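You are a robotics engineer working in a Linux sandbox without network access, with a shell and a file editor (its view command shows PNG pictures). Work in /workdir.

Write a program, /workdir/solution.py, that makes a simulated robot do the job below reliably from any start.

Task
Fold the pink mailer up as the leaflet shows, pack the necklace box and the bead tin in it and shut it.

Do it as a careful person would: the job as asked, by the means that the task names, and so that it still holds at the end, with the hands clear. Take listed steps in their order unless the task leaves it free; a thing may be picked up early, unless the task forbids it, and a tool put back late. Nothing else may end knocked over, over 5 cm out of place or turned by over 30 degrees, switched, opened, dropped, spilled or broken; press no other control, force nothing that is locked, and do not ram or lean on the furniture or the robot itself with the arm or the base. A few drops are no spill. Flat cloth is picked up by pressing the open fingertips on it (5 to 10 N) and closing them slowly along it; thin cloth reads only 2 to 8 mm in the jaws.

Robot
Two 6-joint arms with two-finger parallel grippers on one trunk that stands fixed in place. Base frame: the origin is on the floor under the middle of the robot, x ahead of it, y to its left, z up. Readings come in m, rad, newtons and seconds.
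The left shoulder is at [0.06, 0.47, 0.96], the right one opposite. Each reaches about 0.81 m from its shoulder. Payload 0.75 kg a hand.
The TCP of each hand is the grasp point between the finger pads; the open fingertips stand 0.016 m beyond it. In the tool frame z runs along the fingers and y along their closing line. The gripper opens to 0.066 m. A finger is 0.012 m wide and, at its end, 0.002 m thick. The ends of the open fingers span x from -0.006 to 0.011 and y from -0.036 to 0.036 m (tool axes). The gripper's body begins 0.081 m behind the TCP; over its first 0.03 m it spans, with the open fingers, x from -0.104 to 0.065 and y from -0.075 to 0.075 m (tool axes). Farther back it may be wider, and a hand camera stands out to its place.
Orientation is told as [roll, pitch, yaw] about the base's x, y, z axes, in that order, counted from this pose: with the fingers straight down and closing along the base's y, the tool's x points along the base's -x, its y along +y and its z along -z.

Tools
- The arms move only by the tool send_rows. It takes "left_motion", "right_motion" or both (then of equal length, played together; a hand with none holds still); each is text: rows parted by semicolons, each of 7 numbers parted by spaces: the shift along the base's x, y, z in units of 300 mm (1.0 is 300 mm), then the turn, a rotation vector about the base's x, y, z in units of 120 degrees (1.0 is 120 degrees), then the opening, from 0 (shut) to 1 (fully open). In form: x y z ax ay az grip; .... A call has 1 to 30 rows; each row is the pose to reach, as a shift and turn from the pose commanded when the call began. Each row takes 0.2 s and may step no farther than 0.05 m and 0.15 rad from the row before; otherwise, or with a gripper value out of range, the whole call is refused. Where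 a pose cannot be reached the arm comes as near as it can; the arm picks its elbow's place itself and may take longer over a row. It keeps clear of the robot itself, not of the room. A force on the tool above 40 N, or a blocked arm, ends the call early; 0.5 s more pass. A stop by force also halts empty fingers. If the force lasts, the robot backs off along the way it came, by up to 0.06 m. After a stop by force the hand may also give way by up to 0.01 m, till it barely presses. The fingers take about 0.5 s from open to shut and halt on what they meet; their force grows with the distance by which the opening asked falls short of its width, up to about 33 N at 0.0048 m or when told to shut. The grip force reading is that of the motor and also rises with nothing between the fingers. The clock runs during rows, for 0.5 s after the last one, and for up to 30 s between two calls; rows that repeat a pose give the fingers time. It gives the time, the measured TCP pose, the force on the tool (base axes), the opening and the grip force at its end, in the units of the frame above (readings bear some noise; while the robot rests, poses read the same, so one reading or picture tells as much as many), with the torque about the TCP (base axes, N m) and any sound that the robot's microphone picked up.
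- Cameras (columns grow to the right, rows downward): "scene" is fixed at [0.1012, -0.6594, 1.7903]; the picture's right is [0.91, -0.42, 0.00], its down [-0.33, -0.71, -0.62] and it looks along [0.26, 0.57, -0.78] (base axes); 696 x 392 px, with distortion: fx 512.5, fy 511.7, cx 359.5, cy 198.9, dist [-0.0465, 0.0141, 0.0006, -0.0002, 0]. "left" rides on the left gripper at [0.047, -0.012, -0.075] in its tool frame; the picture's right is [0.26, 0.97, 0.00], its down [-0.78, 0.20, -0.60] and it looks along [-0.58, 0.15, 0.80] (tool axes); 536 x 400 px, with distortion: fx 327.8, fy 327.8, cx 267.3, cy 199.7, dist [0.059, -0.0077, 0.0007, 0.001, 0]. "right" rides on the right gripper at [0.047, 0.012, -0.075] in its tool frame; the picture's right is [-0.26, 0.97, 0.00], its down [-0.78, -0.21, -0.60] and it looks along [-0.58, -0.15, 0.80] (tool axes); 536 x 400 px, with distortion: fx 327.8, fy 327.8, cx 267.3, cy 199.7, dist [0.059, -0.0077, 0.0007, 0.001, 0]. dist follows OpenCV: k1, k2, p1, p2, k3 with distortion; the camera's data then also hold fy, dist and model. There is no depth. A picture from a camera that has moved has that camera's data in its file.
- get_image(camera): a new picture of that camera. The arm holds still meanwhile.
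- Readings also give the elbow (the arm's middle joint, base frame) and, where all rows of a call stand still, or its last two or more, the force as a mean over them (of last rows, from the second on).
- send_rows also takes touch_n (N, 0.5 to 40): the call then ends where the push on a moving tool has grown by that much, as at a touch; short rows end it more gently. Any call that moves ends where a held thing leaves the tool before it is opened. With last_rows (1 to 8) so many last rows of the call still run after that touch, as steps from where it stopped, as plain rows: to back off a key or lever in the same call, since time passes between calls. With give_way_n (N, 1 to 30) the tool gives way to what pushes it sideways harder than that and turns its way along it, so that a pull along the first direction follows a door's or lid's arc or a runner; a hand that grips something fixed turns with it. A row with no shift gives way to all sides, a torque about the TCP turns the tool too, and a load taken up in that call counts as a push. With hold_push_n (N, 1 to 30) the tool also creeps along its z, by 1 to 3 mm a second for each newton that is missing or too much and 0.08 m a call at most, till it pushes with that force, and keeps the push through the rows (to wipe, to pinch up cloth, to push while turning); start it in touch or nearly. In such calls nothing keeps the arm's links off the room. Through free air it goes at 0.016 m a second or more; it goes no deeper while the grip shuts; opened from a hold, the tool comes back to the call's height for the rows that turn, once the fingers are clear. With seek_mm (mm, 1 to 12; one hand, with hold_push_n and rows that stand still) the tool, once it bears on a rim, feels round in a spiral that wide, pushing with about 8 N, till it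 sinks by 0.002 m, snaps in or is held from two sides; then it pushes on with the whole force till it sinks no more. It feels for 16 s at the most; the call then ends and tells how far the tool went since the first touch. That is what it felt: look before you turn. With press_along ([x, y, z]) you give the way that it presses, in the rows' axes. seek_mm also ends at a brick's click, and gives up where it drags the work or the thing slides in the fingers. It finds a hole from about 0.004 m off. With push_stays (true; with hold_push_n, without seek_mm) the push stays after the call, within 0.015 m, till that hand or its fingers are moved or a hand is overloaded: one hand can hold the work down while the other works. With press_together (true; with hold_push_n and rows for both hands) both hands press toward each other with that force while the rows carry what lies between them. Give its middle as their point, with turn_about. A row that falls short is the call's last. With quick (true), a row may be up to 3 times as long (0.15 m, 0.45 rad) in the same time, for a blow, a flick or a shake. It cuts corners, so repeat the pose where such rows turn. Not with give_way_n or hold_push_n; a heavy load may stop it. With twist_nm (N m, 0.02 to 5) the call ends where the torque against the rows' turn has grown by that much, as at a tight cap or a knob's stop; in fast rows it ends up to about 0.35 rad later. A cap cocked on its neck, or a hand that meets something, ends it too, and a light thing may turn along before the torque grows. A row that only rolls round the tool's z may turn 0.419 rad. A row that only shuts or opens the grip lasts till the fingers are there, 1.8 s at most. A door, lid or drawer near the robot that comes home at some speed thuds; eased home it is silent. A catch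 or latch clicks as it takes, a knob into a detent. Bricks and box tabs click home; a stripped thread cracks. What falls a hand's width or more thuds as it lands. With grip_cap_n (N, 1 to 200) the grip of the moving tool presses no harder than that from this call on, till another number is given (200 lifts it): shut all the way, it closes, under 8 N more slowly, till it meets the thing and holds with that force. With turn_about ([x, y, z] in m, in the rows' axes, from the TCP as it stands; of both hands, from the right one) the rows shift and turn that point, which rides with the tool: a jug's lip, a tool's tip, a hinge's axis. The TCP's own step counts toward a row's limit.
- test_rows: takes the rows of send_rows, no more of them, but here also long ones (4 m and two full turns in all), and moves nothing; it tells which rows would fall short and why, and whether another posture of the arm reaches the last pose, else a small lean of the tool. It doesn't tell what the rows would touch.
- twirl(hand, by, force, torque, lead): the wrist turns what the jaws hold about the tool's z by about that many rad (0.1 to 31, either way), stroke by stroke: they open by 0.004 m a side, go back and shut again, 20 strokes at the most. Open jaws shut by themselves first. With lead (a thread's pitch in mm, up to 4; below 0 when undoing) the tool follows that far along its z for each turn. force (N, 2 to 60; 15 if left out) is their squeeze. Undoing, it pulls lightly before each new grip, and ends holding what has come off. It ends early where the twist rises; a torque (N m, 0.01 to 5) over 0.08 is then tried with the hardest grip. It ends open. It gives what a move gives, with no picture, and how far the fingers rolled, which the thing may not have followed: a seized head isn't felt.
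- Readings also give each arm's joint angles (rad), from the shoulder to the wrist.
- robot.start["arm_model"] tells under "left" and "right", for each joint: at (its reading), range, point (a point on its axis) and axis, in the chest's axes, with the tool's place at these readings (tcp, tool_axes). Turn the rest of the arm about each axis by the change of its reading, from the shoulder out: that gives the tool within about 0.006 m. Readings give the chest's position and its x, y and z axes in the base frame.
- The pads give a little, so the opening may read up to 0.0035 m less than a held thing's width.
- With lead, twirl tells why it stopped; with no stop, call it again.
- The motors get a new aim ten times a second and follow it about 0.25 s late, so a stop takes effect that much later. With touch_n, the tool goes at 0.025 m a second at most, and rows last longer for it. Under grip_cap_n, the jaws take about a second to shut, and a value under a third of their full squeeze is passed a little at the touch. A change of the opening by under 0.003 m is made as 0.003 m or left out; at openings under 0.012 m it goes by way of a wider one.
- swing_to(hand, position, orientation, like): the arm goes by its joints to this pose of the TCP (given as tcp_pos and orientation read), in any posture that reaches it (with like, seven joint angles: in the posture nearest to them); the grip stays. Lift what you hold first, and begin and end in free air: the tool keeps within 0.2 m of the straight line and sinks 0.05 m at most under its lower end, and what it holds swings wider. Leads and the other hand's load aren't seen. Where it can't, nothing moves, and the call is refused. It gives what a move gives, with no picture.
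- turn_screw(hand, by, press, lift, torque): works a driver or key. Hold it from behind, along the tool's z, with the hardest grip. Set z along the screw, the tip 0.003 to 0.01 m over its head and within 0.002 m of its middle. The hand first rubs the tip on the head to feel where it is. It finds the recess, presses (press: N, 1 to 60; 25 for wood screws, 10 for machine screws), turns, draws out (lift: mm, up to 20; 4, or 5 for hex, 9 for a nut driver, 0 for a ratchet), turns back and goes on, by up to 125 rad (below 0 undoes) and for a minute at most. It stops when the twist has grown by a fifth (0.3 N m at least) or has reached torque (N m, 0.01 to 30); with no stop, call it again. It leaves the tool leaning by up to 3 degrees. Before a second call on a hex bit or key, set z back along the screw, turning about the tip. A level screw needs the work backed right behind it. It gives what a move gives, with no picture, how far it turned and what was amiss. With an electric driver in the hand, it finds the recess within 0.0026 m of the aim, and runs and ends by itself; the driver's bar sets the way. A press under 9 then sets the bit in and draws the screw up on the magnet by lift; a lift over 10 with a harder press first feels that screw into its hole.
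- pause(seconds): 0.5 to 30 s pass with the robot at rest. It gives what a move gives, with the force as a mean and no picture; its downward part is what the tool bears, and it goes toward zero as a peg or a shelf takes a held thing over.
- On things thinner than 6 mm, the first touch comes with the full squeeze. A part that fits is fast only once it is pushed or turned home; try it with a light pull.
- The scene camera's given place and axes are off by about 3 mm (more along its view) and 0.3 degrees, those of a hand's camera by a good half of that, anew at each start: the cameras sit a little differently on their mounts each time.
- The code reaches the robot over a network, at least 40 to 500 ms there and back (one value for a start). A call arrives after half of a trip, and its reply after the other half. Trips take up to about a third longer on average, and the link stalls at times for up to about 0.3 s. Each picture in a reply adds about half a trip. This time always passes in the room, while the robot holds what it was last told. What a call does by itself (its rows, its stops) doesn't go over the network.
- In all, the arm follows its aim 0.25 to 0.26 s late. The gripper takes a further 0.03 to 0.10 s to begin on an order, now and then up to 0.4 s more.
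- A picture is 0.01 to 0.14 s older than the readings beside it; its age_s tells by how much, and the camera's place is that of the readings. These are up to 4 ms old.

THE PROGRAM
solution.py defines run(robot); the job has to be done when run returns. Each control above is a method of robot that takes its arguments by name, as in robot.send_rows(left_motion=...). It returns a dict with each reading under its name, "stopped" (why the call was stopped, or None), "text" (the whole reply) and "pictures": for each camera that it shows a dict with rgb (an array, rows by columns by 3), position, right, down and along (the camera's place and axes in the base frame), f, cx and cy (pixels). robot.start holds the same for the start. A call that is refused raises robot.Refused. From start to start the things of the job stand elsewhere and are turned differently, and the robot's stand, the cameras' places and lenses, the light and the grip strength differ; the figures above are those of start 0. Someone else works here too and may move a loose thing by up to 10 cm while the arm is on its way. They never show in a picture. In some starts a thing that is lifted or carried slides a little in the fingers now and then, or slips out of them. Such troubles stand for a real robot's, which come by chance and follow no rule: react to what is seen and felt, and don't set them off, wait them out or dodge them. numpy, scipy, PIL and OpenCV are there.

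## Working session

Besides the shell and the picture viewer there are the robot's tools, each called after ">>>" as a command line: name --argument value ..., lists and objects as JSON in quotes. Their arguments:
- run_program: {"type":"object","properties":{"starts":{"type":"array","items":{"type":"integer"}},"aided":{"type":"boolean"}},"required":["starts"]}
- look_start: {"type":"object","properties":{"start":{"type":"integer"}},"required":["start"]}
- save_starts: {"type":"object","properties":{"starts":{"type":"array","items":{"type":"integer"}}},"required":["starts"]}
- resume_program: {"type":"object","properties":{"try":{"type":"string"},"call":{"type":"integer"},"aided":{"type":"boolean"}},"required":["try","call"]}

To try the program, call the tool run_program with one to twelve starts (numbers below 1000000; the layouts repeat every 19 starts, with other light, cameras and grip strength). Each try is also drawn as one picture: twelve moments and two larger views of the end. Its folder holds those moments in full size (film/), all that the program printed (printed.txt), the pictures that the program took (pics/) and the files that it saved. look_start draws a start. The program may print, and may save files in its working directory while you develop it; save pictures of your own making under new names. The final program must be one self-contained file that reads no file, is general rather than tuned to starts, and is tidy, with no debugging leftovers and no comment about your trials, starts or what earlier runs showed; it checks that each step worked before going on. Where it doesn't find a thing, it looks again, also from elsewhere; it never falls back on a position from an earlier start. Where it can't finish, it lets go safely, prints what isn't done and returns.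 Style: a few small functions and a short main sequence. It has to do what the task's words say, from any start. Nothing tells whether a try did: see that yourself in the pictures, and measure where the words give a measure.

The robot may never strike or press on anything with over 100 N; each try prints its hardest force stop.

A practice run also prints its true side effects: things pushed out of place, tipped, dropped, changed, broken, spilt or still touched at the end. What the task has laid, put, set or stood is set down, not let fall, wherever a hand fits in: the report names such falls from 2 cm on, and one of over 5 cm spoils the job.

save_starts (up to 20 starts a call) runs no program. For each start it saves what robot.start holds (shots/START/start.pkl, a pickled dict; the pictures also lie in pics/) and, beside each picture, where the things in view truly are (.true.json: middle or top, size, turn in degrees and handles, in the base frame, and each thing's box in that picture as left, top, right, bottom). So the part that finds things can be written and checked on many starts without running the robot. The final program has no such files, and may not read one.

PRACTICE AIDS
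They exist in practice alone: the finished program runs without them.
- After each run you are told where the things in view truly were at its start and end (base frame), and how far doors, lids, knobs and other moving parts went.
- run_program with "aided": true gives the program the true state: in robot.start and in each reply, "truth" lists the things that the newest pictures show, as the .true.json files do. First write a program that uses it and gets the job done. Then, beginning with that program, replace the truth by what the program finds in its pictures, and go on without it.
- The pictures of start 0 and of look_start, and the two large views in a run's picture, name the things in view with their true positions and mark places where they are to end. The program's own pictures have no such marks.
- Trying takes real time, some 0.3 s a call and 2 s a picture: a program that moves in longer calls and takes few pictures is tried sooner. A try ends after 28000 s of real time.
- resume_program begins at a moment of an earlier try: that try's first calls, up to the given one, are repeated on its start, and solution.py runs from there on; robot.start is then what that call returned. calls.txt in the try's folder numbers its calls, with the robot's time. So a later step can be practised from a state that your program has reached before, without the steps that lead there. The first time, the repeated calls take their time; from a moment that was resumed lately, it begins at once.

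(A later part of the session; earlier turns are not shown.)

```bash
cd /workdir && ls && wc -l src/*.py main.py harness.py
```

```text
__pycache__
arm.py
build.sh
calls.py
card.py
core.py
crop.py
dev.py
dry.py
ex.py
flatfit.py
go.sh
harness.py
kin.py
lab.py
lay.py
main.py
mont.py
old
ops.py
ov.py
ovb.py
pics
pics.py
pk.sh
plan.py
rect.py
runs
shots
show.sh
sm.sh
solution.py
src
srch.py
st
start0
t.py
t2.py
t3.py
t4.py
t5.py
t6.py
t7.py
t8.py
top.py
v
vb.py
vb0.py
x
   346 src/p1_arm.py
    93 src/p2_model.py
   330 src/p3_sight.py
   187 src/p4_bench.py
   623 src/p5_work.py
    95 src/p6_main.py
  1674 main.py
   115 harness.py
  3463 total
```

```bash
cd /workdir && cat src/p1_arm.py src/p2_model.py
```

```text
"""Folds a roll-end mailer from its flat blank, packs the necklace box and the bead tin, and shuts it.

Lengths are in mm and forces in N. Joint angles are in rad, all other angles in degrees.
"""
import re
from itertools import product, repeat as repeated

import cv2
import numpy as np
from scipy.spatial.transform import Rotation


class Unfinished(Exception):
    """A step could not be done."""


# ------------------------------------------------------------------ geometry

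TABLE = 740.0
ALONG, ACROSS, UP = np.eye(3)
DOWN_TOOL = np.diag([-1.0, 1.0, -1.0])


def unit(v):
    return np.asarray(v, float) / np.linalg.norm(v)


def rot(vec):
    return cv2.Rodrigues(np.asarray(vec, float))[0]


def turn(axis, deg):
    return rot(np.radians(deg) * unit(axis))


def turn_between(A, B):
    return Rotation.from_matrix(B[:3, :3] @ A[:3, :3].T).as_rotvec()


def frame(R=np.eye(3), p=(0, 0, 0)):
    T = np.zeros(R.shape[:-2] + (4, 4))
    T[..., :3, :3], T[..., :3, 3], T[..., 3, 3] = R, p, 1
    return T


def on_table(x, y, yaw, height=0):
    return frame(turn(UP, yaw), (x, y, TABLE + height))


def inv(T):
    return np.linalg.inv(T)


def apply(T, P):
    """Moves points by a pose, or by each of a stack of poses."""
    P = np.asarray(P, float)
    return P @ np.swapaxes(T[..., :3, :3], -1, -2) + (T[..., :3, 3] if P.ndim == 1 else T[..., None, :3, 3])


def shifted(T, by):
    return frame(p=by) @ T


def backed(T, by):
    return T @ frame(p=(0, 0, -by))


def blend(A, B, t):
    return frame(rot(t * turn_between(A, B)) @ A[:3, :3], A[:3, 3] + t * (B[:3, 3] - A[:3, 3]))


def lean(azimuth, tilt, roll=0):
    """Fingers point down, leaning by tilt towards azimuth. At roll 0 they close level, the camera underneath."""
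    return turn(UP, azimuth) @ turn(ACROSS, -tilt) @ turn(UP, roll) @ DOWN_TOOL


def placed(R, point, local):
    """The pose of orientation R that puts its point `local` at `point`."""
    return frame(R, np.asarray(point, float) - R @ np.asarray(local, float))


def lattice(low, high, n):
    return np.array(list(product(*np.linspace(low, high, n).T)))


LEANS = np.array([lean(az, tilt, roll - az)
                  for tilt in (12, 24, 34, 44, 54) for az in range(-180, 180, 15) for roll in range(-180, 180, 20)])


# ------------------------------------------------------------------ the arms

UPPER_ARM, FOREARM, HAND, JAWS = np.array([59.6, 0.0, 300.0]), 300.0, 199.8, 66.0
UPPER_LEN, UPPER_SKEW = np.linalg.norm(UPPER_ARM), np.arctan2(59.6, 300.0)
Q_LOW = np.array([-2.95, -1.75, UPPER_SKEW + 0.25, -2.95, 0.1, -2.9])
Q_HIGH = np.array([2.95, 1.18, 3.0, 2.95, 2.1, 2.9])
STIFFNESS = np.array([80, 280, 220, 60, 40, 12.0]) * 1e3
FRICTION = np.array([0.0045, 0.011, 0.006, 0.003, 0.002, 0.004])
TIP = np.array([4.0, 0.0, 15.0])
# Behind the fingers the hand is made of boxes (tool frame): rail, two cameras, wrist.
BODY = np.array([[(-35, -75, -105), (22, 75, -81)], [(-105, -23, -140), (-30, 23, -90)],
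                 [(30, -26, -100), (65, 26, -68)], [(-32, -35, -230), (32, 35, -100)]])
BODY_CORNERS = np.vstack([lattice(*box, 2) for box in BODY])
# The hands work between the robot's own stand and the back of the table.
STAND_X, STAND_Z, BACK_X, BACK_Z = 180.0, 842.0, 640.0, 1010.0
STAND_EDGE = np.array([(STAND_X, y, STAND_Z) for y in range(-500, 600, 18)])


def fingertip(side, gap=JAWS):
    return TIP + side * gap / 2 * ACROSS


def finger_points(side, gap):
    """Points all over one finger, which thickens towards its root."""
    return np.array([(x, side * (gap / 2 + y), 15 - k) for k in range(0, 91, 15) for c in [min(k, 57)]
                     for x in (-1 - 0.4 * c, 9 + 0.23 * c) for y in (0, 2 + 0.48 * c)])


def shoulder(side):
    return np.array([60.0, 470.0 * side, 960.0])


def forward(side, q):
    upper = rot(-side * q[0] * UP) @ rot(q[1] * ACROSS)
    fore = upper @ rot(q[2] * ACROSS)
    R = fore @ rot(-side * q[3] * UP) @ rot(q[4] * ACROSS) @ rot(-side * q[5] * UP)
    return frame(R, shoulder(side) + upper @ UPPER_ARM + fore[:, 2] * FOREARM + R[:, 2] * HAND)


def joints_for(side, T):
    """The joint angles for a pose, or for a stack of poses. Out of reach, the elbow angle turns negative."""
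    x, y, z = np.moveaxis(T[..., :3, 3] - T[..., :3, 2] * HAND - shoulder(side), -1, 0)
    waist = np.arctan2(y, x)
    c = (x * x + y * y + z * z - UPPER_LEN ** 2 - FOREARM ** 2) / (2 * UPPER_LEN * FOREARM)
    bend = np.arccos(np.clip(c, -1, 1))
    lift = np.arctan2(np.hypot(x, y), z) - np.arctan2(FOREARM * np.sin(bend), UPPER_LEN + FOREARM * np.cos(bend))
    fore = Rotation.from_euler("ZY", np.stack([waist, lift + bend], -1).reshape(-1, 2)).inv().as_matrix()
    W = fore.reshape(T[..., :3, :3].shape) @ T[..., :3, :3]
    return np.stack([-side * waist, lift - UPPER_SKEW, bend + UPPER_SKEW - 5 * np.maximum(c - 1, 0),
                     -side * np.arctan2(W[..., 1, 2], W[..., 0, 2]), np.arccos(np.clip(W[..., 2, 2], -1, 1)),
                     -side * np.arctan2(W[..., 2, 1], -W[..., 2, 0])], -1)


def slack(q):
    return np.minimum(q - Q_LOW, Q_HIGH - q).min(-1)


def sag(q):
    fore = FOREARM * np.sin(q[1] + q[2])
    return np.array([0, 42e-6 * (UPPER_LEN * np.sin(q[1] + UPPER_SKEW) + fore), 36e-6 * fore, 0, 0, 0])


def tool_axes(T, points):
    return np.moveaxis(apply(inv(T), points).astype(np.float32), -1, 0)


def finger_room(T, points, gap=0):
    """How far the fingers keep from the points."""
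    x, y, z = tool_axes(T, points)
    k = np.clip(15 - z, 0, 57)
    return np.max([np.abs(y) - gap / 2 - 2 - 0.46 * k, x - 9 - 0.21 * k, -1 - 0.37 * k - x, z - 15, -81 - z], 0).min(-1)


def body_room(T, points):
    """How far the rest of the hand keeps from the points, the table and the ends of the work space."""
    P = tool_axes(T, np.vstack([points, STAND_EDGE]))
    rooms = [np.max([np.maximum(a - p, p - b) for p, a, b in zip(P, *box.tolist())], 0).min(-1) for box in BODY]
    x, _, z = np.moveaxis(apply(T, BODY_CORNERS), -1, 0)
    walls = np.min([z - TABLE, np.maximum(x - STAND_X, z - STAND_Z), np.maximum(BACK_X - x, z - BACK_Z)], 0)
    return np.min(rooms + [walls.min(-1)], 0)


def clearance(T, points, gap):
    return np.min([finger_room(T, points, gap), body_room(T, points), T[..., 2, 3] - TABLE - 15], 0)


def short(have, want):
    return np.maximum(0, want - have)


def strain(side, T, points, gap=0):
    """The cost of poses: it grows as the joints near their limits and the hand nears the points."""
    s, b = slack(joints_for(side, T)), body_room(T, points)
    return (300 * short(s, 0.3) ** 2 + 1000 * short(s, 0.05) + short(b, 25) ** 2 / 40 + 5 * short(b, 6)
            + short(finger_room(T, points, gap), 8) ** 2 / 8)


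class Arm:
    """One arm, steered by where its tool truly is: joint offsets, sag and friction are made up for."""

    def __init__(self, robot, name):
        self.robot, self.name, self.side = robot, name, 1 if name == "left" else -1
        self.offset, self.drag, self.load = np.zeros((3, 6))
        self.lag = np.stack([np.zeros(6), FRICTION], 1)  # per joint: steady droop, friction
        self.lag_cov = np.array([np.diag([0.005, 0.3 * f]) ** 2 for f in FRICTION])
        self.grip, self.push, self.contact, self.clicks, self.other = 1.0, np.zeros(3), TIP, 0, None
        self.take(robot.start)
        self.resync()
        self.mount = inv(self.read) @ camera_pose(robot.start["pictures"][name])

    def take(self, reply):
        R = Rotation.from_euler("xyz", reply[self.name + "_orientation"]).as_matrix() @ DOWN_TOOL
        self.read = frame(R, np.array(reply[self.name + "_tcp_pos"]) * 1e3)
        q, fine = np.delete(reply[self.name + "_joint angles"], 2), joints_for(self.side, self.read)
        self.q = (q + fine) / 2 if np.abs(fine - q).max() < 0.01 else q
        self.elbow, self.gap = np.array(reply[self.name + "_elbow"]) * 1e3, reply[self.name + "_finger_gap"] * 1e3

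    def resync(self):
        self.sent, self.aim, self.q_aim = self.read, self.pose(), self.q + self.offset

    def set_offset(self, offset):
        self.q_aim = self.q_aim + offset - self.offset
        self.offset, self.aim = offset, forward(self.side, self.q_aim)

    def pose(self):
        return forward(self.side, self.q + self.offset)

    def tip(self):
        return apply(self.pose(), self.contact)

    def parts(self):
        """Clouds of points, each of which fills a convex part of the hand or the forearm."""
        T = self.pose()
        spine = np.linspace(backed(T, HAND)[:3, 3], self.elbow, 8)
        hand = [lattice(*box, 4) for box in BODY] + [finger_points(side, self.gap) for side in (1, -1)]
        return [apply(T, P) for P in hand] + [(spine[:, None] + lattice([-32] * 3, [32] * 3, 2)).reshape(-1, 3)]

    def jacobian(self, q):
        here, *moved = [apply(forward(self.side, q + step), self.contact) for step in np.eye(7, 6, -1) * 1e-6]
        return (moved - here) / 1e-6

    def command(self, T, push):
        """The pose to ask for, so that the tool gets to T and pushes with that force."""
        q = joints_for(self.side, T)
        load = self.jacobian(q) @ push / STIFFNESS if push.any() else np.zeros(6)
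        self.drag = np.clip(self.drag + (q + load - self.q_aim - self.load) / 0.0015, -1, 1)
        self.q_aim, self.load, self.aim, self.push = q, load, T, push
        return forward(self.side, q - self.offset - sag(q) + self.lag[:, 0] + self.drag * self.lag[:, 1] + load)

    def commands(self, way, step, swing):
        """Cuts waypoints, each a pose or (pose, grip, push), into pairs of pose and grip."""
        for point in way:
            A, g0, f0 = self.aim, self.grip, self.push
            B, g, f = (point + (None,))[:3] if isinstance(point, tuple) else (point, None, None)
            g, f = g0 if g is None else g, f0 if f is None else np.array(f, float)
            n = max(np.linalg.norm(B[:3, 3] - A[:3, 3]) / step, np.linalg.norm(f - f0) / 3,
                    np.degrees(np.linalg.norm(turn_between(A, B))) / swing, 1)
            for t in np.linspace(0, 1, int(np.ceil(n - 1e-6)) + 1)[1:]:
                self.grip = g0 + (g - g0) * t
                yield self.command(blend(A, B, t), f0 + (f - f0) * t), self.grip

    def send(self, todo, **options):
        """Takes one call's worth of rows from the list and plays them."""
        start, rows = self.sent, []
        while todo and len(rows) < 30:
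            T, grip = todo[0]
            n = max(np.linalg.norm(T[:3, 3] - self.sent[:3, 3]) / 46, np.linalg.norm(turn_between(self.sent, T)) / 0.14)
            self.sent = blend(self.sent, T, 1 / np.ceil(n)) if n > 1 else todo.pop(0)[0]
            rows.append((self.sent, grip))
        numbers = [[*(T[:3, 3] - start[:3, 3]) / 300, *turn_between(start, T) / np.radians(120), g] for T, g in rows]
        text = ";".join(" ".join(f"{x:.5f}" for x in row) for row in numbers)
        reply = self.robot.send_rows(**{self.name + "_motion": text}, **options)
        self.take(reply)
        self.clicks += reply["text"].count("click")
        return reply, rows

    def wait(self, seconds):
        self.clicks += self.robot.pause(seconds=seconds)["text"].count("click")

    def go(self, *way, step=30, swing=6, **options):
        """Follows the waypoints and tells whether it got through. Card that springs off the fingers is no stop."""
        todo = list(self.commands(way, step, swing))
        while todo:
            reply, rows = self.send(todo, **options)
            if reply["stopped"]:
                self.other.push_again(reply)
            if "left the tool" in reply["text"]:
                self.sent, row = self.read, re.search(r"in row (\d+)", reply["text"])
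                todo[:0] = rows[int(row[1]) - 1 if row else -1:]
            elif reply["stopped"] or "out of reach" in reply["text"]:
                self.resync()
                return False
        return True

    def push_again(self, reply):
        """A stop of either arm ends the push of both: takes it up again."""
        self.take(reply)
        self.sent = self.read
        if self.push.any():
            self.send([(self.command(self.aim, self.push), self.grip)])

    def learn_lag(self):
        miss = np.clip(self.q_aim - self.offset - self.q, -0.02, 0.02)
        for j in np.flatnonzero(np.abs(self.drag) == 1):
            h, P = np.array([1.0, self.drag[j]]), self.lag_cov[j] + np.diag([0.002 ** 2, 0.0003 ** 2])
            gain = P @ h / (h @ P @ h + 0.0015 ** 2)
            self.lag[j] += gain * miss[j]
            self.lag_cov[j] = P - np.outer(gain, h @ P)

    def reach(self, *way, within=1.2, **options):
        """Goes through free air, then corrects until the contact point is where it should be."""
        through = self.go(*way, **options)
        for _ in range(3 * through):
            self.learn_lag()
            if np.linalg.norm(self.tip() - apply(self.aim, self.contact)) < within:
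                break
            self.q_aim = self.q + self.offset
            self.go(self.aim)
        return through

    def bear(self, force):
        """From a touch: stays where it has got to and presses down with this force."""
        self.aim = shifted(self.aim, UP * (self.tip() - apply(self.aim, self.contact)))
        self.q_aim = joints_for(self.side, self.aim)
        self.go((self.aim, None, -force * UP))

    def set_grip(self, grip, **options):
        self.go((self.aim, grip), **options)

    def let_go(self, grip=None, by=70):
        """Ends the push, opens the jaws and draws the fingers straight back."""
        self.go((self.aim, grip, (0, 0, 0)), grip_cap_n=200)
        self.go(backed(self.aim, by), step=15)

    def swing_to(self, T):
        self.sent = self.command(T, np.zeros(3))
        angles = Rotation.from_matrix(self.sent[:3, :3] @ DOWN_TOOL).as_euler("xyz")
        self.take(self.robot.swing_to(hand=self.name, position=(self.sent[:3, 3] / 1e3).tolist(), orientation=angles.tolist(),
                                      like=np.insert(self.q_aim - self.offset, 2, 0).tolist()))

    def route(self, T, points):
        """The way to a pose, straight in the joints between two raised postures, that keeps best clear of the points."""
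        def raised(q):
            A, (back, up) = forward(self.side, q), np.array([(70, 0), (0, 70), (90, 90), (0, 170), (120, 220)]).T
            poses = np.array([shifted(backed(A, b), u * UP) for b, u in zip(back, up)])
            return [q, *np.clip(joints_for(self.side, poses), Q_LOW + (0, 0, 0.3, 0, 0.2, 0), Q_HIGH)]

        def leg(a, b):
            return [forward(self.side, q) for q in np.linspace(a, b, int(np.abs(b - a).max() / 0.09) + 2)[1:]]

        def cost(a, b):
            return (1 + short(clearance(np.array(leg(a, b)), points, self.gap), 50) ** 2 / 20).sum()

        start, goal = self.q_aim, joints_for(self.side, T)
        outs, ins = [(cost(start, q), q) for q in raised(start)], [(cost(q, goal), q) for q in raised(goal)]
        _, a, b = min(((c + cost(a, b) + d, a, b) for c, a in outs for d, b in ins), key=lambda way: way[0])
        return leg(start, a) + leg(a, b) + leg(b, goal)


# ------------------------------------------------------------------ the mailer and the things to pack
# The mailer's frame lies on the table under the middle of its base: u towards the lid, v to the left.

CARD = 2.8
BACK, FRONT, LEFT, RIGHT = 1, -1, 1, -1
WALL, HAND_NAME = {BACK: "back", FRONT: "front"}, {LEFT: "left", RIGHT: "right"}


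def part(kind, side):
    return f"{HAND_NAME[side]}_{kind}"


def ear_of(end, side):
    return part(WALL[end] + "_ear", side)


def both_sides(half):
    return half + [(u, -v) for u, v in half[::-1]]


def both_ends(half):
    return half + [(-u, v) for u, v in half[::-1]]


def side_panels(side):
    def mirrored(outline, end=1):
        return [(u * end, v * side) for u, v in outline]

    ear = [(63.5, 95), (63.5, 152), (106, 152), (121.1, 127), (121.2, 95)]
    wing = [(126, 86.7), (129, 98.6), (134.5, 109), (144.2, 118.8), (158.3, 130.6), (178, 141), (217, 141), (236, 86.7)]
    inner = both_ends([(58, 168.2), (55, 229), (44, 229), (43, 231.3), (22, 231.3), (21, 229)])
    rows = [("front_ear", "front", mirrored(ear, FRONT)), ("back_ear", "back", mirrored(ear)),
            ("outer", "base", mirrored(both_ends([(62.3, 98.4), (62.3, 161.5)]))),
            ("top", part("outer", side), mirrored(both_ends([(58.2, 161.3), (58.2, 168.2)]))),
            ("inner", part("top", side), mirrored(inner)), ("wing", "lid", mirrored(wing))]
    return {part(kind, side): (parent, (0, side), outline) for kind, parent, outline in rows}


# name: (parent, direction away from the crease, outline, which begins on the crease)
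PANELS = {
    "base": (None, (1, 0), both_sides([(61.5, 98.4), (-61.5, 98.4)])),
    "front": ("base", (-1, 0), both_sides([(-61.5, 95), (-124, 95), (-124, 11), (-117, 8), (-113.5, 3)])),
    "back": ("base", (1, 0), both_sides([(61.5, 95), (124.3, 95)])),
    "lid": ("back", (1, 0), both_sides([(124.3, 86.7), (244, 86.7)])),
    "flap": ("lid", (1, 0), both_sides([(244, 83), (281, 82), (291, 79), (298, 72), (301, 62)])),
    **side_panels(LEFT), **side_panels(RIGHT),
}
CREASES = list(PANELS)[1:]
SLOTS = [[(a, s * 88.8), (b, s * 88.8), (b, s * 93.8), (a, s * 93.8)] for s in (1, -1) for a, b in ((20, 45), (-45, -20))]
BOX, TIN, BOARD = "necklace box", "bead tin", "board"
SIZE = {BOX: (95, 50, 20), TIN: (52, 52, 18), BOARD: (200, 140, 8)}


def panel_frames(fold):
    """For each panel, the motion from the flat blank to its folded place."""
    F = {"base": np.eye(4)}
    for name in CREASES:
        parent, (du, dv), outline = PANELS[name]
        hinge = (*outline[0], CARD / 2)
        F[name] = F[parent] @ placed(rot(np.radians(fold.get(name, 0.0)) * np.array([dv, -du, 0])), hinge, hinge)
    return F


def rim_points(outline, step):
    P = np.array(outline, float)
    return np.vstack([np.linspace(a, b, int(np.linalg.norm(b - a) / step) + 1, endpoint=False)
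                      for a, b in zip(P, np.roll(P, -1, 0))])


def panel_points(name, step, height=CARD / 2):
    P = np.array(PANELS[name][2], np.float32)
    grid = product(*[np.arange(a, b, step).tolist() for a, b in zip(P.min(0), P.max(0))])
    inside = [g for g in grid if cv2.pointPolygonTest(P, g, False) > 0]
    return np.insert(np.vstack(inside + [rim_points(P, step)]), 2, height, 1)


PANEL_POINTS = {name: panel_points(name, 14) for name in PANELS}


def mailer_points(fold, skip=()):
    return np.vstack([apply(F, PANEL_POINTS[name]) for name, F in panel_frames(fold).items() if name not in skip])


def thing_points(name, T):
    a, b, height = SIZE[name]
    return apply(T, [(x, y, height) for x, y in lattice((-a / 2, -b / 2), (a / 2, b / 2), a // 25 + 2)])


def strip_fold(side, outer, top):
    """The three panels of a side wall; the narrow top and the inner wall bend alike."""
    return {part("outer", side): outer, part("top", side): top, part("inner", side): top}
```

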